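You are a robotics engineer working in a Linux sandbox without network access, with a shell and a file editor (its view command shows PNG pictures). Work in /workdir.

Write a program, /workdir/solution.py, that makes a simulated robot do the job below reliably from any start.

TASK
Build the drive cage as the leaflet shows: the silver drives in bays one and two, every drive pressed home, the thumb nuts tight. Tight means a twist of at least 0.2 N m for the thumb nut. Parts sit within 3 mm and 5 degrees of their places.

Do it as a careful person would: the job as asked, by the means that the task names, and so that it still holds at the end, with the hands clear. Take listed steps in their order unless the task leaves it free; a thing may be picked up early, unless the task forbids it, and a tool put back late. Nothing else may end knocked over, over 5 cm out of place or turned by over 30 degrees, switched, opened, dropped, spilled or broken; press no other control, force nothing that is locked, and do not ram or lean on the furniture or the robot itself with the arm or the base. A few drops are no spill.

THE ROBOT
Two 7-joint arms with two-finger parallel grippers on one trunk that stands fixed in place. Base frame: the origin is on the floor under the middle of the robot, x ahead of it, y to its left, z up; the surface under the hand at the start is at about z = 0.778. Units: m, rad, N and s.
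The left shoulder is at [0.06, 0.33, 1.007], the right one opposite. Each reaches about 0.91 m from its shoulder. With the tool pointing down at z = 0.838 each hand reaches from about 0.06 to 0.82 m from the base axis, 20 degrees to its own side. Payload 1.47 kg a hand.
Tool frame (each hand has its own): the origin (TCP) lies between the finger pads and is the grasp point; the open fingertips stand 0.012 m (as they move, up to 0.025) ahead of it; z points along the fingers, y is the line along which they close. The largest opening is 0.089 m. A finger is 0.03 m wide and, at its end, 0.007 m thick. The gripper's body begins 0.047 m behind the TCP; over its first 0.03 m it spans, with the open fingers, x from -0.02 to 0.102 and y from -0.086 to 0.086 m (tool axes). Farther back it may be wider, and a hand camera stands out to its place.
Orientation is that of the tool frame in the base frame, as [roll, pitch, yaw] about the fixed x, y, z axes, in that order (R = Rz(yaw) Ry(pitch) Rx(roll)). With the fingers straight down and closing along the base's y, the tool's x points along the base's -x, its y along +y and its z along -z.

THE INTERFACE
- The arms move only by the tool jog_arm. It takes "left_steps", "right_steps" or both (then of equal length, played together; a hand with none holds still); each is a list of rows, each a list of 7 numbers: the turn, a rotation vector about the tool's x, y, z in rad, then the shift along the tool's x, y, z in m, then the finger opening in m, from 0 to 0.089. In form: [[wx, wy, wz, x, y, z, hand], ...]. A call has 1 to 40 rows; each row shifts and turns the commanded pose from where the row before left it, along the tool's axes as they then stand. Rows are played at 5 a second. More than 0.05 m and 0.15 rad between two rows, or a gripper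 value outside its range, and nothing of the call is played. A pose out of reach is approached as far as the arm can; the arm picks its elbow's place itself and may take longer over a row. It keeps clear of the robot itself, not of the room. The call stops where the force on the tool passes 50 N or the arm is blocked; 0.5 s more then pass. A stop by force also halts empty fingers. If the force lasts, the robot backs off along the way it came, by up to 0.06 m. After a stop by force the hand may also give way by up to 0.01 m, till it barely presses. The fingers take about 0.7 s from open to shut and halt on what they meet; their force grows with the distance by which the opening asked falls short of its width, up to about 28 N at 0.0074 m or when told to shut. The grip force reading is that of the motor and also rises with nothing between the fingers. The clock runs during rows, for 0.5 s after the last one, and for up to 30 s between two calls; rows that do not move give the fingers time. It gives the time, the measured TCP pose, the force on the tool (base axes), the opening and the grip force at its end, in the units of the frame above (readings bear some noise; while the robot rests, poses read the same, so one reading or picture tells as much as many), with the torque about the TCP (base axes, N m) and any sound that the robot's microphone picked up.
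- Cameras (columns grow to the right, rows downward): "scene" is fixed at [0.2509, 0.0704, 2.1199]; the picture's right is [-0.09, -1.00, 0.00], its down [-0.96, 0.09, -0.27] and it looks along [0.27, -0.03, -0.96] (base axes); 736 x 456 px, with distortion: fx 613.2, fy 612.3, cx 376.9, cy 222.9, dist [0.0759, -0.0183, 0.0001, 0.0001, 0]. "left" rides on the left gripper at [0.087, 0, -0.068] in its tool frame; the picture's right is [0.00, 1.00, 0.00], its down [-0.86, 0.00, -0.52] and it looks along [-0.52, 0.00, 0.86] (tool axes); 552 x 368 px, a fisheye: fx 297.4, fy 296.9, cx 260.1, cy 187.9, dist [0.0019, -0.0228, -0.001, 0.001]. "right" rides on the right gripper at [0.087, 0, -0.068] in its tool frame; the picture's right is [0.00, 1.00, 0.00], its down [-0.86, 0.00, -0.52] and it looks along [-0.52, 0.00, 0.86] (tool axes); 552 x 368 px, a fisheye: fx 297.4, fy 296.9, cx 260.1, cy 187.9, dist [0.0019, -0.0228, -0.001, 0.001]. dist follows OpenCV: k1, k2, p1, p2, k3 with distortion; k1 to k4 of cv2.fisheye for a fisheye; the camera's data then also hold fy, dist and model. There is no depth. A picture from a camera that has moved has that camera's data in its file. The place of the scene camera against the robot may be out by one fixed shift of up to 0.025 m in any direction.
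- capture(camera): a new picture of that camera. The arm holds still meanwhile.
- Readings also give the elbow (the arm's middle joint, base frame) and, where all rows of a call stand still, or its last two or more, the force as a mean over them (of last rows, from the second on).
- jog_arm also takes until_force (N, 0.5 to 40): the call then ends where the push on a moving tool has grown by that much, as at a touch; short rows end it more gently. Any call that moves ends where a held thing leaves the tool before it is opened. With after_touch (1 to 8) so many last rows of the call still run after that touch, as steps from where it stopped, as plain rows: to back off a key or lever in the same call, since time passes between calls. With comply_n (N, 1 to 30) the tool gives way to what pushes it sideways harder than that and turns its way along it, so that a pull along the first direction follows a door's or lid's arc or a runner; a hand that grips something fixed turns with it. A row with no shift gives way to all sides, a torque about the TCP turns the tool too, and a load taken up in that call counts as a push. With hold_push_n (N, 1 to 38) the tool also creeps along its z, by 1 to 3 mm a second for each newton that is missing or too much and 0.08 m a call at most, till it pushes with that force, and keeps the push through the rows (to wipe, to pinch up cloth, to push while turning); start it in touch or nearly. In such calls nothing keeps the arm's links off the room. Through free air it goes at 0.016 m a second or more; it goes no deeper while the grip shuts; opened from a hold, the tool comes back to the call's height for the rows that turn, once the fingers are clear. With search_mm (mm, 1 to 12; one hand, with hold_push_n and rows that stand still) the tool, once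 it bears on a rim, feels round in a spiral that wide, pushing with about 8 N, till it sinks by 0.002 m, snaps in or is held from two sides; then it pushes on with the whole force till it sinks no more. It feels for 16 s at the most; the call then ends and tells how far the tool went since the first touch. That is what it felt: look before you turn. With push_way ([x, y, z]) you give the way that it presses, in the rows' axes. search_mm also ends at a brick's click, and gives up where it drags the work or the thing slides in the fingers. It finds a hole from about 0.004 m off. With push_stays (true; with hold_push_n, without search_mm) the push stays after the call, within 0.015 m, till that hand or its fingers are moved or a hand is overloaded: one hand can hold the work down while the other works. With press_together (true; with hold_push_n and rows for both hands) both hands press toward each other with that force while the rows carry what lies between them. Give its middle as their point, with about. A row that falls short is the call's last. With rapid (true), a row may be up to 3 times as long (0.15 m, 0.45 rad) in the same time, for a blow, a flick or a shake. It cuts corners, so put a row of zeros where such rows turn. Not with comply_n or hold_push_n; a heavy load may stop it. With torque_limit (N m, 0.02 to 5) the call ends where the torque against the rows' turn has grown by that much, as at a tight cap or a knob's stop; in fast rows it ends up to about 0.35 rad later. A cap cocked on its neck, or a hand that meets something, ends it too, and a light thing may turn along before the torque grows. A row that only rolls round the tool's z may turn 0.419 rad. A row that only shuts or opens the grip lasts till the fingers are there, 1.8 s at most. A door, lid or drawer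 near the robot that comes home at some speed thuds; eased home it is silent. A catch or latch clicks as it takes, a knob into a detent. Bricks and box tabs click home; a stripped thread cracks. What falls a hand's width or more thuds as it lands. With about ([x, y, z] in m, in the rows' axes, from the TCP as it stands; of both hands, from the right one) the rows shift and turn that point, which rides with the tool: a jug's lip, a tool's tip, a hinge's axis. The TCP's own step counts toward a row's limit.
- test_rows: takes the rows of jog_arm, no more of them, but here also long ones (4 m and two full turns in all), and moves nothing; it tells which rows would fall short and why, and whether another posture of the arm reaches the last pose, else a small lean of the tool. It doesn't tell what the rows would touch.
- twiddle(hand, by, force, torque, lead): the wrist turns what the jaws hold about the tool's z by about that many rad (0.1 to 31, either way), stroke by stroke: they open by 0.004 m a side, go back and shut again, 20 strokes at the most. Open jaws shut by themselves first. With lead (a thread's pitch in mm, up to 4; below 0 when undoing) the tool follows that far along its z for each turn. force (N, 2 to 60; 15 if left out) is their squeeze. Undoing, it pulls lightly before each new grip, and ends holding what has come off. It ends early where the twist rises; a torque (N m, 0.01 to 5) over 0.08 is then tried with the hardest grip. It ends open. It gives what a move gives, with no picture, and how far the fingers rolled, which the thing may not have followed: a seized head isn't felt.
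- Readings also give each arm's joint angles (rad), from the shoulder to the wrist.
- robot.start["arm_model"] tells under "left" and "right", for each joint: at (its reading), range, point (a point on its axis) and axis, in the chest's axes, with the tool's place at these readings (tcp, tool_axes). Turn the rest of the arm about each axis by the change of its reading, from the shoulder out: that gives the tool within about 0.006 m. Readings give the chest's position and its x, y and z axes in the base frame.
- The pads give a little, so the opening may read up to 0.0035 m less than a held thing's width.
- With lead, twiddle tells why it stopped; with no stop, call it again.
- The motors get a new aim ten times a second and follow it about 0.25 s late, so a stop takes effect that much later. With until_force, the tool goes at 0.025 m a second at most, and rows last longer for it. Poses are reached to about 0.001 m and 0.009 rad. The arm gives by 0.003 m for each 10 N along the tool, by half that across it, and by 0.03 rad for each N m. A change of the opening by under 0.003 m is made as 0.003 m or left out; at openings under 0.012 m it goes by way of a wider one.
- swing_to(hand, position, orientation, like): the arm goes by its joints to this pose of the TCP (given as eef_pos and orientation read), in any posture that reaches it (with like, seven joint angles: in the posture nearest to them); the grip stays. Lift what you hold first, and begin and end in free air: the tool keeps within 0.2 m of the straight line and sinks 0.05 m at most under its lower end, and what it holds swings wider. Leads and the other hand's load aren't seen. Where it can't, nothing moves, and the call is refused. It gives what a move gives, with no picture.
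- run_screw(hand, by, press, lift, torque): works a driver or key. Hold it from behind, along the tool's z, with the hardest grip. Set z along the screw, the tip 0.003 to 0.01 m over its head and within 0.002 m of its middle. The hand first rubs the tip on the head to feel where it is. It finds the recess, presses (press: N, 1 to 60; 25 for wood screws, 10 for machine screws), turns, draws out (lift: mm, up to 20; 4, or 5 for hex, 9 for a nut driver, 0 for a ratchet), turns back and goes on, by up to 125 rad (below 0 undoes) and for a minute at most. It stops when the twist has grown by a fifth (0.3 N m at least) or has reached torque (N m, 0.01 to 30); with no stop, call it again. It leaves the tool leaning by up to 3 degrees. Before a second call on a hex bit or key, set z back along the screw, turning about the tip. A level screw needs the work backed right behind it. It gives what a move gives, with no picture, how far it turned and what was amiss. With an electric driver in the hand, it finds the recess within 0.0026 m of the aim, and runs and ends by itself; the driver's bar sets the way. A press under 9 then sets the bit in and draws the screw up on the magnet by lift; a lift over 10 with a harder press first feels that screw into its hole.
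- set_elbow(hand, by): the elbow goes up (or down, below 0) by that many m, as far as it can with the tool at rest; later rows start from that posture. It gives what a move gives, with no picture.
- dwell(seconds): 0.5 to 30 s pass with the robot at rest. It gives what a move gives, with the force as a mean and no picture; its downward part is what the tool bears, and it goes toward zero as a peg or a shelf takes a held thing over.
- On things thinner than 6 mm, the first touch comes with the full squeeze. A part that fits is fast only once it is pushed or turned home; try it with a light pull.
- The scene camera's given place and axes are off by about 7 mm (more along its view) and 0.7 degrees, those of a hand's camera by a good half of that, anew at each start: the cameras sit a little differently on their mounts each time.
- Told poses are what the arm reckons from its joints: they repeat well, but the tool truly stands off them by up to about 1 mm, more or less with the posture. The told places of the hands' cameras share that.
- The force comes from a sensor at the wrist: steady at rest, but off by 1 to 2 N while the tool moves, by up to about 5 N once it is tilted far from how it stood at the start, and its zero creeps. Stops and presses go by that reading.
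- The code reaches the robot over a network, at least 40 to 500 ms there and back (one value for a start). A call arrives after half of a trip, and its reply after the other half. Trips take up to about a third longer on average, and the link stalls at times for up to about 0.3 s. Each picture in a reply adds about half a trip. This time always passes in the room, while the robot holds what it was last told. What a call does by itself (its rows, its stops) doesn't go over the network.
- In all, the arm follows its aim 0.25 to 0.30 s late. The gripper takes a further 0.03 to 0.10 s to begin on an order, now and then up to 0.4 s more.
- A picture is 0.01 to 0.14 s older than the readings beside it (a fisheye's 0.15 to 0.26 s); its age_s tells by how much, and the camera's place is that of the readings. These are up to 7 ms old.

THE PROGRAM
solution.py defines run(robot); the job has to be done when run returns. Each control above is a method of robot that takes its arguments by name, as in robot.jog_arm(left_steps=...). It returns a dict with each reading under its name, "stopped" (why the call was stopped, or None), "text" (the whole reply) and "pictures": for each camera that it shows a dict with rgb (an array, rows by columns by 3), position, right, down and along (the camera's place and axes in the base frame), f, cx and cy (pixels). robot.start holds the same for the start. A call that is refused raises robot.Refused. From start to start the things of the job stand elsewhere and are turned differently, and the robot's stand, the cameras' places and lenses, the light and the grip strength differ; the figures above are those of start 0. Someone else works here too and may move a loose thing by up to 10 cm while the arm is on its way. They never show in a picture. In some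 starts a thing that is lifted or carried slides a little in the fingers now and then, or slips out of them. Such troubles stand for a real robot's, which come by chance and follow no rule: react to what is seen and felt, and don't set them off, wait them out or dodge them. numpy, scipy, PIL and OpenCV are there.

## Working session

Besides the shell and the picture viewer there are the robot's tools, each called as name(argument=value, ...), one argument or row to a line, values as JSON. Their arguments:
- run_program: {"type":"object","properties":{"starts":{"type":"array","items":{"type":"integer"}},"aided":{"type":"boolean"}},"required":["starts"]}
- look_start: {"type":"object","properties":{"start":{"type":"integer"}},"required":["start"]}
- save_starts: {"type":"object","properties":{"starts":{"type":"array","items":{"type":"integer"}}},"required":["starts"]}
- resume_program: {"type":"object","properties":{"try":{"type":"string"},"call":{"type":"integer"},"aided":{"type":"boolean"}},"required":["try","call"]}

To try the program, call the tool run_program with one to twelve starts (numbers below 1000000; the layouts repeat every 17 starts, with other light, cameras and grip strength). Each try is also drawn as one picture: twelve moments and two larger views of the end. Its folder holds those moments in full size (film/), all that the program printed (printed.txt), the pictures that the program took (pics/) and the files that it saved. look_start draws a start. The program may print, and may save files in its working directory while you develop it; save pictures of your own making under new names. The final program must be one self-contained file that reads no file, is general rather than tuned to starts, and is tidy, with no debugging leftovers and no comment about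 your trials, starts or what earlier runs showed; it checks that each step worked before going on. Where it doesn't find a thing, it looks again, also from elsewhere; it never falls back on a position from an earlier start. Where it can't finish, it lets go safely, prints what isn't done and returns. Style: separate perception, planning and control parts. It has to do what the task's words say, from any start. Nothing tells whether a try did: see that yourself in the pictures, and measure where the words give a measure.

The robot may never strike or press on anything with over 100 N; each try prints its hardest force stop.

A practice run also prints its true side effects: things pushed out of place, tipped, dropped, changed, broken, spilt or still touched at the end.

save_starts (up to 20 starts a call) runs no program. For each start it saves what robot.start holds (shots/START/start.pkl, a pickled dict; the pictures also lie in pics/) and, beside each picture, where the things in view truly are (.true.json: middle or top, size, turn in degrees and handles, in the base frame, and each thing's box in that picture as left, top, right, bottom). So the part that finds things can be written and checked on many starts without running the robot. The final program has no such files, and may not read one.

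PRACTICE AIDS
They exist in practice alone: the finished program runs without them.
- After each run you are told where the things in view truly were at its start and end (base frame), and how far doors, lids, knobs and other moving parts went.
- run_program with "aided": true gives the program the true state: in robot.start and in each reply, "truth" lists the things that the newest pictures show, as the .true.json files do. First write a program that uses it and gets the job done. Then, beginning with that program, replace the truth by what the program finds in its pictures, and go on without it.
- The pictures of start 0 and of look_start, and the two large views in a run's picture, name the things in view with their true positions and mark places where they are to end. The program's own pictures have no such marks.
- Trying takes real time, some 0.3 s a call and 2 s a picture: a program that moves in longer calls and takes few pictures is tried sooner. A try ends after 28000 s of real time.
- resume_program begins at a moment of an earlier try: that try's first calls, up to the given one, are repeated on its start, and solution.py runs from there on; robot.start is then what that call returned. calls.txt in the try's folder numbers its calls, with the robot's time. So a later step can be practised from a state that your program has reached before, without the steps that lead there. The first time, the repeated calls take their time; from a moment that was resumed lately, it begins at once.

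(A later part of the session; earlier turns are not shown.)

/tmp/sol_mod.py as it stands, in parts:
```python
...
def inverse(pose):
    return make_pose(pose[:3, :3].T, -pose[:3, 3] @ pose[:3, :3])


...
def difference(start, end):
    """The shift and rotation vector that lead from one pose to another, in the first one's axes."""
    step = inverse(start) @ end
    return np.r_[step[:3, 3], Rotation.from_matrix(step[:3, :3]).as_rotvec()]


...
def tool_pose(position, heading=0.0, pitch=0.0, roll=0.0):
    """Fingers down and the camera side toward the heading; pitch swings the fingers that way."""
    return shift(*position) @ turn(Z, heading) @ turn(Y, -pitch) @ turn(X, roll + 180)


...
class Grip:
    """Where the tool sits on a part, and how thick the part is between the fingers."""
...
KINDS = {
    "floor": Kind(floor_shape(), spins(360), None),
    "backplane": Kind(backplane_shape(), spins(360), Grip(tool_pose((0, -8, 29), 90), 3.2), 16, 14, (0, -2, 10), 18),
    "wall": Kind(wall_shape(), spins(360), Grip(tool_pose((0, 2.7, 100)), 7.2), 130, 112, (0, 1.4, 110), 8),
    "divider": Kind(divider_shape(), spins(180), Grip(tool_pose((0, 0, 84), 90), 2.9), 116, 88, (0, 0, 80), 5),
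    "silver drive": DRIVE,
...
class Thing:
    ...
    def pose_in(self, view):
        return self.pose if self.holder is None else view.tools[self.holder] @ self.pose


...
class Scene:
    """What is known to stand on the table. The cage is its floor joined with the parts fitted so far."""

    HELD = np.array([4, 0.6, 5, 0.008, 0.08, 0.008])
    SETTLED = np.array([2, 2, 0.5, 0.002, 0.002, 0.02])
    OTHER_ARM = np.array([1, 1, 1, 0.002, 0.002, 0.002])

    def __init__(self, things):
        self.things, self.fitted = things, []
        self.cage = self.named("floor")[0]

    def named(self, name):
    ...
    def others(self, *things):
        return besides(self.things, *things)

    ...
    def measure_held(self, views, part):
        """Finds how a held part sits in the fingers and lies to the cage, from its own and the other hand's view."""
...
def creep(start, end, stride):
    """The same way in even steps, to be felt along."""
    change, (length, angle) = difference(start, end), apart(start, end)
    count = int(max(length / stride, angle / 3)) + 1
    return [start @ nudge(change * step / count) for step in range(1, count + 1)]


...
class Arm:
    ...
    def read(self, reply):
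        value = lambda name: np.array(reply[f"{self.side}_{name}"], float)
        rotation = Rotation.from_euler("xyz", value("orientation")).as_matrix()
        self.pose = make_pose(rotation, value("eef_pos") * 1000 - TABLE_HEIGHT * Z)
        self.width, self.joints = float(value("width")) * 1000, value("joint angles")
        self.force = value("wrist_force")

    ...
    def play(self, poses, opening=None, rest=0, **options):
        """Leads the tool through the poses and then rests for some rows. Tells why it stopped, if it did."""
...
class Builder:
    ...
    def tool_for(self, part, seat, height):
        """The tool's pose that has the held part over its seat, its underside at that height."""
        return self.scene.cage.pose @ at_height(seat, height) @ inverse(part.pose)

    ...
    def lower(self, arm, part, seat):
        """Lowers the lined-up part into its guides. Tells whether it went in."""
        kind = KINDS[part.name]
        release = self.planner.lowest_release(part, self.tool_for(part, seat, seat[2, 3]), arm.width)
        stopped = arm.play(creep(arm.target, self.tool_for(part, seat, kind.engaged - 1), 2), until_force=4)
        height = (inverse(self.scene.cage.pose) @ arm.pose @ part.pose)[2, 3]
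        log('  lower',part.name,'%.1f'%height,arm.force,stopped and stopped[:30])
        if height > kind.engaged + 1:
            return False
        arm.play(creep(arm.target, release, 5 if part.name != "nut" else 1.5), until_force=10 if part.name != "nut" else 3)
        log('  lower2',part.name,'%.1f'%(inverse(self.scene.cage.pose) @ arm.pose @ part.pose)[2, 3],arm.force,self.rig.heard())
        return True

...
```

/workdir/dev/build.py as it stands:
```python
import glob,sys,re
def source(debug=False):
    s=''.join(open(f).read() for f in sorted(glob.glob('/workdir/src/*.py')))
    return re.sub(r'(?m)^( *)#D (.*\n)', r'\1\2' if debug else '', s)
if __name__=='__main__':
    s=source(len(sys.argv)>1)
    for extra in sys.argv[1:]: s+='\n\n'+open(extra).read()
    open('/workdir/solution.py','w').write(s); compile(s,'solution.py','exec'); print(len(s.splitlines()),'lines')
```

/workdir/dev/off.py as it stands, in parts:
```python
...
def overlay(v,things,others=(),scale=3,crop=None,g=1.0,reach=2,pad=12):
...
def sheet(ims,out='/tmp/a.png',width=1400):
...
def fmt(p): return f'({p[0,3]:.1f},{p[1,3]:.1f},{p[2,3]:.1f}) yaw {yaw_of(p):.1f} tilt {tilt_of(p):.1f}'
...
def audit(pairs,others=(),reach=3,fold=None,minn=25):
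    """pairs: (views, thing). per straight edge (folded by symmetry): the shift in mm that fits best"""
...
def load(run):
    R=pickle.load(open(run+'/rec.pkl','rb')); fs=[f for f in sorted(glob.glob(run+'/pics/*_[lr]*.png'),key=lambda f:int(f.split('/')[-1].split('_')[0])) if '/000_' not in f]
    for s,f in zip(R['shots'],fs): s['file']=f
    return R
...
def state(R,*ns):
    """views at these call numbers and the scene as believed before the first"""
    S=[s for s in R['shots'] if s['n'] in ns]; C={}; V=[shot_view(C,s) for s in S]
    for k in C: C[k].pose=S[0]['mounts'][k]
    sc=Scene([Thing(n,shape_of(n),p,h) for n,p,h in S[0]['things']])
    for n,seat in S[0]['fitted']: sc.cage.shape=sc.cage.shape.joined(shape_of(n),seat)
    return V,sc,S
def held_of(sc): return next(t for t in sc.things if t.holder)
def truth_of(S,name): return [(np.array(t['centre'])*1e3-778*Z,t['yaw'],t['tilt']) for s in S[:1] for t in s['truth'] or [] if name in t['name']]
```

```bash
cd /workdir; ls runs | tail -40; cut -c1-220 runs/026_start13/log.txt | head -120
```

```text
011_start2
012_start2
013_start2
014_start2
015_start2
016_start2
017_start2
018_start11
018_start13
018_start19
018_start2
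018_start36
018_start4
018_start6
018_start7
018_start8
018_start9
019_start2
020_start2
021_start0
021_start10
021_start12
021_start14
021_start15
021_start16
021_start2
021_start4
021_start5
021_start8
022_start0
023_start0
024_start1
025_start11
025_start13
025_start14
025_start3
025_start5
025_start6
025_start8
026_start13
[0 0s] env 2 1 1
[9 15s]   move left (440.9,331.0,236.7) yaw 0.0 tilt 168.0 7 rows 1.5s err 0.1 [-0.  -0.5  0.   2.4  0.   1.  -0. ]
[11 19s]   move left (564.2,415.1,238.6) yaw 30.0 tilt 165.0 9 rows 1.7s err 0.2 [-0.2 -0.1  0.1  2.  -0.1  0.9  0.5]
[13 22s]   move left (666.6,301.0,239.9) yaw 0.0 tilt 155.0 9 rows 1.5s err 0.5 [-0.1  0.1  0.2  1.9 -0.1  0.7  0.1]
[15 29s]   move left (672.4,101.0,253.9) yaw 0.0 tilt 132.0 27 rows 3.0s err 0.8 [ 0.3  0.2  0.1  1.9 -1.   0.4  1.2]
[17 34s]   move left (626.6,41.0,239.9) yaw 0.0 tilt 155.0 17 rows 2.6s err 0.4 [ 0.3  0.3  0.3  1.7 -0.4  0.8  0.8]
[19 40s]   move left (533.4,39.7,216.5) yaw 70.0 tilt 170.0 20 rows 3.4s err 0.6 [ 0.5  0.3  0.2  1.6 -0.2  1.3  1.9]
[21 44s]   move left (408.5,31.0,238.6) yaw 0.0 tilt 165.0 17 rows 2.5s err 0.8 [ 0.5 -0.2  0.3  2.2 -0.1  1.   0.8]
[23 51s]   move left (535.3,80.9,216.5) yaw -70.0 tilt 170.0 24 rows 2.9s err 1.1 [ 0.4  0.1  0.1  1.9  0.1  1.1 -0.8]
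[25 56s]   move left (340.0,340.0,290.0) yaw 0.0 tilt 180.0 17 rows 2.4s err 0.9 [ 0.  -0.7 -0.1  2.3 -0.   1.5  0. ]
[26 59s]   move right (441.1,-329.9,237.4) yaw 0.0 tilt 168.0 7 rows 1.6s err 0.4 [-0.  -0.5  0.   2.4  0.   1.  -0. ]
[28 62s]   move right (564.9,-414.2,239.2) yaw -30.0 tilt 165.0 9 rows 1.9s err 0.4 [-0.2 -0.1  0.   2.  -0.1  0.9  0.5]
[30 65s]   move right (666.7,-299.9,240.6) yaw 0.0 tilt 155.0 9 rows 1.3s err 0.4 [-0.1  0.1  0.1  1.9 -0.1  0.7  0.1]
[32 72s]   move right (672.1,-100.0,254.5) yaw 0.0 tilt 132.0 28 rows 3.9s err 0.3 [ 0.3  0.2  0.1  1.9 -0.9  0.4  1.2]
[34 77s]   move right (626.7,-39.9,240.6) yaw 0.0 tilt 155.0 16 rows 2.6s err 0.4 [ 0.3  0.3  0.3  1.7 -0.4  0.8  0.8]
[36 83s]   move right (534.5,-39.6,217.2) yaw -70.0 tilt 170.0 20 rows 2.3s err 0.6 [ 0.5  0.3  0.2  1.6 -0.2  1.3  1.9]
[38 88s]   move right (408.7,-29.9,239.2) yaw 0.0 tilt 165.0 17 rows 1.9s err 0.4 [ 0.5 -0.2  0.3  2.2 -0.2  1.   0.8]
[40 94s]   move right (534.3,-80.3,217.2) yaw 70.0 tilt 170.0 24 rows 3.1s err 0.4 [ 0.4  0.1  0.1  1.9  0.1  1.  -0.8]
[41 94s] survey wall rack (629.2,-194.9,0.0) yaw 90.0 tilt 0.0 0.37
[41 94s] survey divider rack (489.2,245.2,0.0) yaw 90.0 tilt 0.0 0.42
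[41 94s] survey drive rack (613.7,245.1,0.0) yaw 90.2 tilt 0.0 0.38
[41 94s] survey floor (374.9,-49.5,0.0) yaw 119.8 tilt 0.0 0.53
[41 94s] survey cover (536.7,-473.1,-0.0) yaw 106.7 tilt 0.0 0.63
[41 94s] survey backplane (656.5,13.9,10.0) yaw -100.1 tilt 0.0 0.62
[41 94s] survey leaflet (724.2,-70.2,-0.0) yaw -89.5 tilt 0.0 0.49
[41 94s] survey nut (409.1,-320.5,0.0) yaw -0.1 tilt 0.0 0.76
[41 94s] survey nut (559.2,25.2,-0.0) yaw -4.5 tilt 0.0 0.71
[41 94s] survey nut (480.4,-187.1,0.0) yaw -0.3 tilt 0.0 0.71
[41 94s] survey nut (511.2,-238.1,-0.0) yaw -0.1 tilt 0.0 0.66
[41 94s] wall [('(655.5,-194.2,4.0) yaw 89.9 tilt 0.0', np.float64(0.59)), ('(655.5,-194.3,4.0) yaw -90.1 tilt 0.0', np.float64(0.44))]
[41 94s] wall [('(603.8,-194.3,4.0) yaw -89.9 tilt 0.0', np.float64(0.49)), ('(603.9,-194.4,4.0) yaw 90.2 tilt 0.0', np.float64(0.35))]
[41 94s] black drive [('(614.4,153.3,4.0) yaw 90.3 tilt 0.0', np.float64(0.45)), ('(614.5,153.3,4.0) yaw -89.9 tilt 0.0', np.float64(0.68))]
[41 94s] black drive [('(614.4,199.1,4.0) yaw 90.0 tilt 0.0', np.float64(0.6)), ('(614.4,199.1,4.0) yaw -90.1 tilt 0.0', np.float64(0.66))]
[41 94s] black drive [('(614.5,245.2,4.0) yaw 90.1 tilt 0.0', np.float64(0.47)), ('(614.4,245.3,4.0) yaw -89.7 tilt 0.0', np.float64(0.67))]
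[41 94s] black drive [('(614.5,291.2,4.0) yaw 90.3 tilt 0.0', np.float64(0.46)), ('(614.4,291.3,4.0) yaw -89.7 tilt 0.0', np.float64(0.65))]
[41 94s] black drive [('(614.4,337.2,4.0) yaw 90.0 tilt 0.0', np.float64(0.55)), ('(614.4,337.2,4.0) yaw -90.0 tilt 0.0', np.float64(0.72))]
[41 94s] floor [(np.float32(1.1256503), np.float64(0.6733855558705505)), (np.float32(2.2155004), np.float64(0.6794509598899335))]
[41 94s] backplane [('(656.5,13.9,10.0) yaw -100.1 tilt 0.0', np.float64(0.62)), ('(656.7,13.8,10.0) yaw 79.8 tilt 0.0', np.float64(0.49))]
[41 94s] drives [np.float32(0.67), np.float32(1.84), np.float32(0.82), np.float32(0.6), np.float32(1.41)]
[41 94s] SITE (375.3,-50.1,0.0) yaw -60.1 tilt 0.0 -> (420.0,-15.0,0.0) yaw -90.0 tilt 0.0
[42 116s]   move right (444.6,-86.4,167.0) yaw 62.4 tilt 180.0 8 rows 9.0s err 0.9 [ 0.5 -0.   0.1  2.1  0.   1.  -0.5]
[43 116s]   confirm floor 0.74 270 [ 0.5 -0.9 -0.2 -0.   0.1  0. ]
[45 121s]   grip floor 4.8 [ 0.2 -0.2  0.3]
[47 126s]   move right (462.0,-81.0,130.7) yaw 32.5 tilt 180.0 8 rows 2.6s err 0.8 [ 0.5  0.1  0.1  2.1 -0.   0.9 -0. ]
[50 132s] PART backplane left (648.7,15.3,39.0) yaw -10.1 tilt 180.0
[51 139s]   move right (484.1,-131.7,135.1) yaw -60.0 tilt 151.0 25 rows 2.7s err 0.5 [ 0.3  0.2 -0.1  2.   0.5  1.2  1. ]
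[52 139s]   confirm floor 0.76 277 [-0.6  2.   0.3  0.   0.  -0.4]
[53 144s]   move left (648.7,15.3,79.0) yaw -10.1 tilt 180.0 18 rows 2.3s err 1.3 [ 0.4  0.8  0.2  1.2 -0.1  1.2  0.4]
[54 144s]   confirm backplane 0.56 158 [-0.4  0.2 -0.6  0.   0.  -0. ]
[56 148s]   grip backplane 3.2 [0.  0.3 2.3]
[58 157s]   move left (413.9,-14.4,67.3) yaw -0.4 tilt 180.0 30 rows 7.5s err 0.5 [ 0.5  0.2  0.3  2.1 -0.1  0.8  0.8]
[60 157s]   held [0.55 0.67] [ 0.2 -0.3 -1.2 -1.1  0.3 -0.1] [ 0.1 -0.2 -0.7 -0.   0.1  0. ] [ 0.1 -0.   0.5 -0.1  0.1 -0.1]
[60 157s]   line up [-0.4  0.1 17.2 -0.4  1.1 -0.2]
[63 160s]   held [0.53 0.7 ] [-0.1  0.2  0.2  0.6 -0.3  0.1] [-0.  -0.1 -0.1 -0.  -0.  -0. ] [ 0.3  0.1  0.6 -0.1  0.  -0. ]
[63 160s]   line up [-0.1  1.  -0.3  0.3 -0.6  0.3]
[65 163s]   lower backplane 12.8 [-0.3  0.2 -0.4] None
[66 164s]   lower2 backplane 9.8 [-0.4  0.6  0.7] []
[70 168s]   seat 0.63 274 [-0.5  0.7 -0.1 -0.4 -0.3 -0.2]
[73 173s]   touch -0.0 [-0.5  0.5  0.5] []
[74 176s]   press -0.8 [-5.4  5.6 17.2] []
[75 178s] PART wall right (606.5,-194.3,104.0) yaw -89.9 tilt 180.0
[77 191s]   move left (328.7,38.3,234.1) yaw 150.0 tilt 151.0 50 rows 7.2s err 0.8 [ 0.9 -0.6 -0.   2.6 -0.3  0.7 -2.6]
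[78 191s]   confirm floor 0.58 403 [-0.4  0.8 -0.5 -0.   0.   0.1]
[79 196s]   move right (606.5,-194.3,154.0) yaw -89.9 tilt 180.0 17 rows 2.5s err 1.5 [ 0.4  0.3 -0.2  1.7  0.1  1.1  1.8]
[80 196s]   confirm wall 0.71 103 [ 0.2  0.4 -0.4  0.  -0.  -0.2]
[82 200s]   grip wall 7.1000000000000005 [-0.1  0.   0. ]
[85 216s]   move right (461.8,-14.7,251.0) yaw 89.7 tilt 179.9 57 rows 14.5s err 0.9 [ 0.4  0.1  0.2  1.7 -0.   1.3 -0.9]
[87 216s]   held [0.58 0.65] [ 0.5  0.4 -0.   0.3 -0.1 -0. ] [ 1.9 -0.8  0.5  0.  -0.  -0.1] [-0.5 -1.8 -1.2  0.1  0.1  0. ]
[87 216s]   line up [-1.1 -1.1 17.8 -0.6 -0.1  0.2]
[90 218s]   held [0.59 0.68] [ 0.3  0.8  0.3  0.4 -0.1  0. ] [-0.2 -0.1 -0.1  0.   0.  -0. ] [-0.3 -1.6 -1.1  0.1  0.   0. ]
[90 218s]   line up [ 0.7 -0.   0.9 -0.3 -0.1  0.3]
[92 223s]   lower wall 119.6 [ 0.  -0.4  0.6] stopped in row 10 (right hand)
[95 225s]   held [0.58 0.66] [ 0.1  0.6  0.2  0.3 -0.1 -0.1] [ 0.4  0.1  0.1  0.  -0.  -0. ] [-0.4 -1.7 -1.1  0.1  0.   0. ]
[95 225s]   line up [-0.2  0.1 -0.8 -0.3  0.2  0.2]
[97 229s]   lower wall 118.7 [-0.2  0.   0.1] stopped in row 11 (right hand)
[100 231s]   held [0.58 0.67] [ 0.2  0.3 -0.1  0.2 -0.1  0.1] [-0.3  0.  -0.1 -0.   0.1  0. ] [-0.3 -1.7 -1.1  0.1  0.   0. ]
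[100 231s]   line up [ 0.6  0.4 -0.4  0.1 -0.  -0.3]
[102 235s]   lower wall 129.9 [ 0.  -0.1  0.1] stopped in row 5 (right hand):
[105 236s]   held [0.59 0.68] [-0.   0.3 -0.1  0.1  0.  -0.1] [ 0.2  0.2  0.1 -0.  -0.   0.1] [-0.5 -1.8 -1.   0.1 -0.  -0. ]
[105 236s]   line up [ 0.4  0.3  0.  -0.1  0.3  0.1]
[107 240s]   lower wall 129.5 [-0.6  0.2  0.2] stopped in row 6 (right hand):
[108 242s] Traceback (most recent call last):
  File "solution.py", line 1654, in run
    try: _run(robot)
         ~~~~^^^^^^^
  File "solution.py", line 1626, in run
    Builder(robot).build()
    ~~~~~~~~~~~~~~~~~~~~^^
  File "solution.py", line 1620, in build
    self.fit(name, seat)
    ~~~~~~~~^^^^^^^^^^^^
  File "solution.py", line 1603, in fit
    raise Trouble(f"the {name} does not go in")
<run_path>.Trouble: the wall does not go in

[108 242s] real 226 cpu 22
```

```bash
cd /workdir && cat > /tmp/t1.py <<'E'
import sys; sys.path.insert(0,'/workdir/dev')
from off import *
R=load('runs/026_start13')
print([(s['n'],s['side']) for s in R['shots']][-16:])
for ns in ((86,87),(89,90),(94,95),(99,100),(104,105)):
    V,sc,S=state(R,*ns); part=held_of(sc)
    nominal=inverse(KINDS['wall'].grip.pose)
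    p0=part.pose
    for k in range(6): 
        import sol_mod; sol_mod.log=lambda *a:0
        sc.measure_held(V,part)
    rel=inverse(sc.cage.pose)@part.pose_in(V[0])
    print(ns,'rel',fmt(rel),'in hand',part.pose[:3,3], difference(p0,part.pose)*[1,1,1,57,57,57], truth_of(S,'side'),truth_of(S,'floor'))
    if ns[0]==104:
        audit([(V[:1],part)],sc.things,minn=4); print(); audit([(V[1:],part)],sc.things,minn=4)
        sheet([overlay(v,[part,sc.cage],sc.others(part,sc.cage),scale=4) for v in V],width=1800)
print([t['name'] for t in S[0]['truth'] or []])
E
python3 /tmp/t1.py
```

```text
[(62, 'left'), (63, 'right'), (69, 'left'), (70, 'right'), (78, 'left'), (80, 'right'), (86, 'right'), (87, 'left'), (89, 'right'), (90, 'left'), (94, 'right'), (95, 'left'), (99, 'right'), (100, 'left'), (104, 'right'), (105, 'left')]
(86, 87) rel (-1.5,41.7,152.2) yaw -179.7 tilt 1.0 in hand [ 0.81  1.62 99.31] [ 0.81  1.08  0.69  0.64 -0.19  0.07] [] [(array([422., -15.,  65.]), -90.0, 0)]
(89, 90) rel (0.3,40.5,135.2) yaw -179.6 tilt 0.9 in hand [ 0.99  0.5  99.36] [ 0.54  1.81  0.68  0.95 -0.21  0.09] [] [(array([422., -15.,  65.]), -90.0, 0)]
(94, 95) rel (0.0,40.8,133.5) yaw -179.7 tilt 0.6 in hand [ 1.11  0.33 99.14] [ 0.33  1.17  0.55  0.58 -0.09 -0.08] [] [(array([422., -15.,  65.]), -90.0, 0)]
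(99, 100) rel (0.5,41.4,133.9) yaw 179.8 tilt 0.0 in hand [ 1.17  0.4  99.37] [ 0.24  0.49  0.16  0.28 -0.09  0.11] [] [(array([422., -15.,  65.]), -90.0, 0)]
(104, 105) rel (1.0,41.4,134.2) yaw -179.9 tilt 0.4 in hand [ 1.2   0.12 99.43] [ 0.05  0.5   0.21  0.22 -0.   -0.05] [] [(array([422., -15.,  65.]), -90.0, 0)]
   x [  0.  -1. 110.] n 7 str 0.97 in 0.91 shift [0. 0. 0.] sd [0.  0.1 0.6]
   x [  0.    3.8 110. ] n 15 str 0.95 in 0.70 shift [0. 0. 0.] sd [0.  0.1 0.6]

   x [0.  3.8 0. ] n 20 str 0.72 in 0.71 shift [ 0.   0.1 -0.1] sd [0.  0.5 0.3]
   x [  0.    3.8 110. ] n 11 str 0.98 in 0.96 shift [ 0.   0.  -0.1] sd [0.  0.6 0.2]
   x [ 0.   3.8 20. ] n 5 str 0.93 in 0.57 shift [ 0.   0.  -0.1] sd [0.  0.6 0.5]
   x [ 0.   3.8 40. ] n 5 str 0.60 in 0.50 shift [ 0.  -0.1  0.4] sd [0.  0.6 0.4]
   x [ 0.   3.8 48. ] n 5 str 0.96 in 0.78 shift [ 0.   0.1 -0.3] sd [0.  0.6 0.4]
   x [ 0.   3.8 68. ] n 5 str 0.97 in 0.93 shift [ 0.  -0.1  0.3] sd [0.  0.6 0.4]
   x [0.  6.4 0. ] n 4 str 0.71 in 0.52 shift [ 0.  -0.2  0.3] sd [0.  0.5 0.5]
   x [  0.    6.4 110. ] n 4 str 0.98 in 0.97 shift [0.  0.  0.1] sd [0.  0.6 0.3]
   z [-16.4   3.8   0. ] n 4 str 0.88 in 0.37 shift [-0.1  0.1  0. ] sd [0.5 0.6 0. ]
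   z [-23.6   3.8   0. ] n 4 str 0.60 in 0.14 shift [ 0.2 -0.1  0. ] sd [0.5 0.6 0. ]
   z [-3.6  3.8  0. ] n 4 str 0.98 in 0.72 shift [ 0.4 -0.2  0. ] sd [0.4 0.5 0. ]
   z [-36.4   3.8   0. ] n 6 str 0.88 in 0.49 shift [-0.3  0.2  0. ] sd [0.5 0.5 0. ]
   z [-43.6   3.8   0. ] n 6 str 0.76 in 0.29 shift [ 0.4 -0.2  0. ] sd [0.5 0.5 0. ]
   z [-59.7   6.4   0. ] n 18 str 0.62 in 0.59 shift [0. 0. 0.] sd [0.4 0.5 0. ]
   z [-72.3   6.4   0. ] n 18 str 0.62 in 0.55 shift [ 0.2 -0.2  0. ] sd [0.4 0.5 0. ]
   z [16.4  3.8  0. ] n 6 str 0.98 in 0.67 shift [ 0.4 -0.2  0. ] sd [0.4 0.6 0. ]
   z [23.6  3.8  0. ] n 6 str 0.98 in 0.95 shift [-0.2  0.1  0. ] sd [0.3 0.6 0. ]
   z [3.6 3.8 0. ] n 4 str 0.98 in 0.95 shift [-0.2  0.1  0. ] sd [0.4 0.5 0. ]
   z [36.4  3.8  0. ] n 6 str 0.99 in 0.96 shift [0.1 0.  0. ] sd [0.3 0.6 0. ]
   z [43.6  3.8  0. ] n 6 str 0.99 in 0.91 shift [-0.1  0.   0. ] sd [0.3 0.6 0. ]
   z [59.7  6.4  0. ] n 18 str 0.55 in 0.51 shift [-0.1  0.   0. ] sd [0.3 0.6 0. ]
   z [72.3 -6.4  0. ] n 9 str 0.93 in 0.42 shift [-0.6  0.1  0. ] sd [0.4 0.6 0. ]
   z [72.3  6.4  0. ] n 11 str 0.91 in 0.66 shift [0.1 0.  0. ] sd [0.3 0.6 0. ]
['cage floor', 'backplane', 'grooved wall', 'grooved wall', 'divider', 'divider', 'divider', 'divider', 'divider', 'divider', 'cage cover', 'flash drive', 'flash drive', 'disk drive', 'disk drive', 'disk drive']
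```

```bash
cd /workdir && python3 - <<'E'
import re
def sub(f,a,b):
    s=open(f).read(); assert s.count(a)==1,(f,a,s.count(a)); open(f,'w').write(s.replace(a,b))
sub('src/30_finding.py','HELD = np.array([4, 0.6, 5, 0.008, 0.08, 0.008])','HELD = np.array([4, 0.3, 5, 0.0007, 0.08, 0.004])')
sub('src/10_models.py','Grip(tool_pose((0, 2.7, 100)), 7.2), 130, 112','Grip(tool_pose((0, 2.7, 88)), 7.2), 130, 126')
sub('src/80_job.py','''        stopped = arm.play(creep(arm.target, self.tool_for(part, seat, kind.engaged - 1), 2), until_force=4)''','''        stopped = arm.play(creep(arm.target, self.tool_for(part, seat, kind.engaged - 1), 2), until_force=5)''')
E
cat > /tmp/t1.py <<'E'
import sys; sys.path.insert(0,'/workdir/dev')
from off import *
import sol_mod; sol_mod.log=lambda *a:0
R=load('runs/026_start13')
p0=None
for ns in ((86,87),(89,90),(94,95),(99,100),(104,105)):
    V,sc,S=state(R,*ns); part=held_of(sc)
    if p0 is None: p0=part.pose
    part.pose=p0
    for k in range(2): 
        sc.measure_held(V,part)
    rel=inverse(sc.cage.pose)@part.pose_in(V[0])
    print(ns,'rel',fmt(rel),'in hand',part.pose[:3,3], difference(p0,part.pose)*[1,1,1,57,57,57])
E
python3 /tmp/t1.py; ls runs/018_start11; for r in runs/018_*; do echo $r; grep -i -n "left the\|drop\|slid" $r/printed.txt | cut -c1-160 | head -5; done
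```

```text
(86, 87) rel (-1.2,42.7,151.7) yaw -179.8 tilt 0.4 in hand [ 0.42  2.72 99.84] [ 0.42 -0.02  0.16  0.01 -0.08 -0.1 ]
(89, 90) rel (0.9,42.6,135.0) yaw -179.8 tilt 0.3 in hand [ 0.45  2.66 99.52] [ 0.45  0.04  0.48  0.03 -0.07 -0.12]
(94, 95) rel (0.6,43.1,133.3) yaw -179.9 tilt 0.8 in hand [ 0.45  2.62 99.49] [ 0.45  0.08  0.51  0.03 -0.08 -0.25]
(99, 100) rel (1.1,43.8,133.7) yaw 179.6 tilt 1.2 in hand [ 0.5   2.66 99.73] [ 0.5   0.04  0.27  0.03 -0.13 -0.19]
(104, 105) rel (1.7,43.9,134.1) yaw -180.0 tilt 1.3 in hand [ 0.39  2.6  99.8 ] [ 0.39  0.1   0.2   0.04 -0.09 -0.25]
calls.txt
film
film.png
log.txt
pics
printed.txt
solution.py
runs/018_start11
runs/018_start13
runs/018_start19
runs/018_start2
runs/018_start36
runs/018_start4
runs/018_start6
runs/018_start7
runs/018_start8
runs/018_start9
```

```bash
cd /workdir && python3 dev/dry.py 13 && python3 dev/build.py dev/rec.py; head -c 1500 runs/018_start11/log.txt
```

```text
runs/025_start13 ok 11 s cpu 681 s robot [('(375.4,-50.1,-0.0) yaw -60.1 tilt 0.0', '->', '(420.0,-15.0,0.0) yaw -90.0 tilt 0.0')] lrrlllllllllllrlrrr 2
1657 lines
divider grip 16.9 [0.4899 0.1054 0.8655] 0.0029 (array([  0.1,  -0.4, -43.5]), -90.0, 0) 
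divider lift 19.0 [0.4891 0.1056 1.0015] 0.0029 (array([  0.9,  -0.6, -43.5]), -90.0, 0) 
divider carry 20.9 [ 0.4501 -0.0003  1.0005] 0.0029 (array([ -0.1,  -0.7, -43.5]), -90.0, 0) 
divider back 22.7 [0.4906 0.1048 1.0015] 0.0029 (array([  0.4,   0.2, -43.5]), -90.0, 0) 
divider put 27.5 [0.4902 0.105  0.8653] 0.0029 (array([ -0.2,   0. , -43.3]), -90.0, 0) stopped in row 4 (left hand): the force on the tool changed by as much as was asked; the commanded pose now lies on the row's line, as far a
divider grip 34.7 [0.4902 0.1414 0.8668] 0.0029 (array([ -0.2,  -0.4, -44.8]), -90.0, 0) 
divider lift 36.8 [0.49   0.1412 1.0008] 0.0029 (array([  0. ,  -0.2, -44.8]), -90.0, 0) 
divider carry 38.9 [0.4509 0.0002 1.0014] 0.0029 (array([  0.1,  -0.2, -45.4]), -90.0, 0) 
divider back 40.9 [0.4895 0.1414 1.0002] 0.0029 (array([  0.5,  -0.4, -44.2]), -90.0, 0) 
divider put 45.7 [0.49   0.1413 0.8668] 0.0029 (array([  0. ,  -0.3, -44.8]), -90.0, 0) stopped in row 4 (left hand): the force on the tool changed by as much as was asked; the commanded pose now lies on the row's line, as far a
divider grip 52.9 [0.4895 0.1772 0.8662] 0.0029 (array([  0.5,  -0.2, -44.2]), -90.0, 0) 
divider lift 55.0 [0.4902 0.1767 1.0015] 0.0029 (array([  0.8,  -0.7, -44.5]), -90.0, 0) 
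divider carry 57.3 [0.4502 0.0002 1.0011] 0.0029 (array([ -0.2,  -0.2, -44.1]), -90.0, 0) 
divider back 59.5 [0.4894 0.1776 1.0004] 0.002
```

run_program(
  starts=[13,1,8],
  aided=true,
)

```text
start 13: the program ran to its end; ended at 787 s after 368 calls; force stops 0; side effects: none; picture: runs/027_start13/film.png
truly, at the start (base frame, m): cage floor middle [0.375, -0.051, 0.843], turned -60.0 degrees; backplane middle [0.657, 0.013, 0.793], turned -100.0 degrees; grooved wall middle [0.604, -0.195, 0.837], turned -90.0 degrees; grooved wall middle [0.656, -0.195, 0.837], turned 90.0 degrees; divider middle [0.49, 0.335, 0.822], turned -90.0 degrees; divider middle [0.49, 0.299, 0.822], turned -90.0 degrees; divider middle [0.49, 0.263, 0.822], turned -90.0 degrees; divider middle [0.49, 0.227, 0.822], turned -90.0 degrees; divider middle [0.49, 0.191, 0.822], turned -90.0 degrees; divider middle [0.49, 0.155, 0.822], turned -90.0 degrees; cage cover middle [0.538, -0.474, 0.792], turned -73.0 degrees; flash drive middle [0.615, 0.199, 0.832], turned -90.0 degrees; flash drive middle [0.615, 0.337, 0.832], turned -90.0 degrees; disk drive middle [0.615, 0.153, 0.832], turned -90.0 degrees; disk drive middle [0.615, 0.245, 0.832], turned -90.0 degrees; disk drive middle [0.615, 0.291, 0.832], turned -90.0 degrees
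truly, at the end (base frame, m): cage floor middle [0.422, -0.015, 0.843], turned -90.0 degrees; backplane middle [0.422, -0.015, 0.793], turned -90.0 degrees; grooved wall middle [0.464, -0.015, 0.839], turned 90.0 degrees; grooved wall middle [0.379, -0.015, 0.839], turned -90.0 degrees; divider middle [0.422, -0.065, 0.838], turned -90.0 degrees; divider middle [0.422, -0.045, 0.838], turned -90.0 degrees; divider middle [0.422, -0.026, 0.838], turned -90.0 degrees; divider middle [0.423, 0.035, 0.838], turned -90.0 degrees; cage cover middle [0.538, -0.474, 0.792], turned -73.0 degrees; flash drive middle [0.422, 0.025, 0.843], turned -91.0 degrees; flash drive middle [0.422, 0.005, 0.843], turned -90.0 degrees; disk drive middle [0.422, -0.015, 0.843], turned -90.0 degrees; disk drive middle [0.512, -0.035, 0.831], turned -90.0 degrees; disk drive middle [0.615, 0.291, 0.832], turned -90.0 degrees; thumb nut middle [0.559, 0.024, 0.785], turned -159.0 degrees; thumb nut middle [0.48, -0.188, 0.785], turned 113.0 degrees
EXC <run_path>.Dropped: the black drive slipped out of the left hand

start 1: the program ran to its end; ended at 863 s after 422 calls; force stops 0; side effects: none; picture: runs/027_start1/film.png
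truly, at the start (base frame, m): cage floor middle [0.381, -0.001, 0.843], turned -98.0 degrees; backplane middle [0.657, 0.013, 0.793], turned -91.0 degrees; grooved wall middle [0.604, -0.195, 0.837], turned -90.0 degrees; grooved wall middle [0.656, -0.195, 0.837], turned 90.0 degrees; divider middle [0.49, 0.335, 0.822], turned -90.0 degrees; divider middle [0.49, 0.299, 0.822], turned -90.0 degrees; divider middle [0.49, 0.263, 0.822], turned -90.0 degrees; divider middle [0.49, 0.227, 0.822], turned -90.0 degrees; divider middle [0.49, 0.191, 0.822], turned -90.0 degrees; divider middle [0.49, 0.155, 0.822], turned -90.0 degrees; cage cover middle [0.405, -0.255, 0.792], turned -157.0 degrees; flash drive middle [0.615, 0.199, 0.832], turned -90.0 degrees; flash drive middle [0.615, 0.337, 0.832], turned -90.0 degrees; disk drive middle [0.615, 0.153, 0.832], turned -90.0 degrees; disk drive middle [0.615, 0.245, 0.832], turned -90.0 degrees; disk drive middle [0.615, 0.291, 0.832], turned -90.0 degrees
truly, at the end (base frame, m): cage floor middle [0.381, -0.001, 0.843], turned -97.0 degrees; backplane middle [0.381, -0.002, 0.793], turned -97.0 degrees; grooved wall middle [0.423, -0.007, 0.839], turned 83.0 degrees; grooved wall middle [0.338, 0.004, 0.839], turned -97.0 degrees; divider middle [0.375, -0.051, 0.838], turned -97.0 degrees; divider middle [0.377, -0.032, 0.838], turned -97.0 degrees; divider middle [0.38, -0.011, 0.838], turned -97.0 degrees; divider middle [0.381, 0.009, 0.838], turned -97.0 degrees; divider middle [0.384, 0.028, 0.838], turned -97.0 degrees; divider middle [0.386, 0.048, 0.838], turned -97.0 degrees; cage cover middle [0.405, -0.256, 0.792], turned -156.0 degrees; flash drive middle [0.386, 0.038, 0.843], turned -97.0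 degrees; flash drive middle [0.384, 0.018, 0.843], turned -97.0 degrees; disk drive middle [0.381, -0.002, 0.843], turned -97.0 degrees; disk drive middle [0.379, -0.022, 0.843], turned -97.0 degrees; disk drive middle [0.376, -0.041, 0.843], turned -97.0 degrees
EXC <run_path>.Dropped: the cover slipped out of the right hand

start 8: the program ran to its end; ended at 338 s after 139 calls; force stops 0; side effects: none; picture: runs/027_start8/film.png
truly, at the start (base frame, m): cage floor middle [0.488, 0.025, 0.843], turned -71.0 degrees; backplane middle [0.655, 0.003, 0.793], turned -92.0 degrees; grooved wall middle [0.604, -0.195, 0.837], turned -90.0 degrees; grooved wall middle [0.656, -0.195, 0.837], turned 90.0 degrees; divider middle [0.49, 0.335, 0.822], turned -90.0 degrees; divider middle [0.49, 0.299, 0.822], turned -90.0 degrees; divider middle [0.49, 0.263, 0.822], turned -90.0 degrees; divider middle [0.49, 0.227, 0.822], turned -90.0 degrees; divider middle [0.49, 0.191, 0.822], turned -90.0 degrees; divider middle [0.49, 0.155, 0.822], turned -90.0 degrees; cage cover middle [0.346, -0.16, 0.792], turned 8.0 degrees; flash drive middle [0.615, 0.199, 0.832], turned -90.0 degrees; flash drive middle [0.615, 0.337, 0.832], turned -90.0 degrees; disk drive middle [0.615, 0.153, 0.832], turned -90.0 degrees; disk drive middle [0.615, 0.245, 0.832], turned -90.0 degrees; disk drive middle [0.615, 0.291, 0.832], turned -90.0 degrees
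truly, at the end (base frame, m): cage floor middle [0.331, 0.03, 0.843], turned -90.0 degrees; backplane middle [0.331, 0.03, 0.793], turned -90.0 degrees; grooved wall middle [0.373, 0.031, 0.839], turned 90.0 degrees; grooved wall middle [0.289, 0.031, 0.839], turned -90.0 degrees; divider middle [0.49, 0.335, 0.822], turned -90.0 degrees; divider middle [0.49, 0.299, 0.822], turned -90.0 degrees; divider middle [0.49, 0.263, 0.822], turned -90.0 degrees; divider middle [0.49, 0.227, 0.822], turned -90.0 degrees; divider middle [0.49, 0.191, 0.822], turned -90.0 degrees; divider middle [0.49, 0.154, 0.822], turned -90.0 degrees; cage cover middle [0.346, -0.16, 0.792], turned 8.0 degrees; flash drive middle [0.615, 0.199, 0.832], turned -90.0 degrees; flash drive middle [0.615, 0.337, 0.832], turned -90.0 degrees; disk drive middle [0.615, 0.153, 0.832], turned -90.0 degrees; disk drive middle [0.615, 0.245, 0.832], turned -90.0 degrees; disk drive middle [0.615, 0.291, 0.832], turned -90.0 degrees
EXC <run_path>.Dropped: the divider slipped out of the left hand
```

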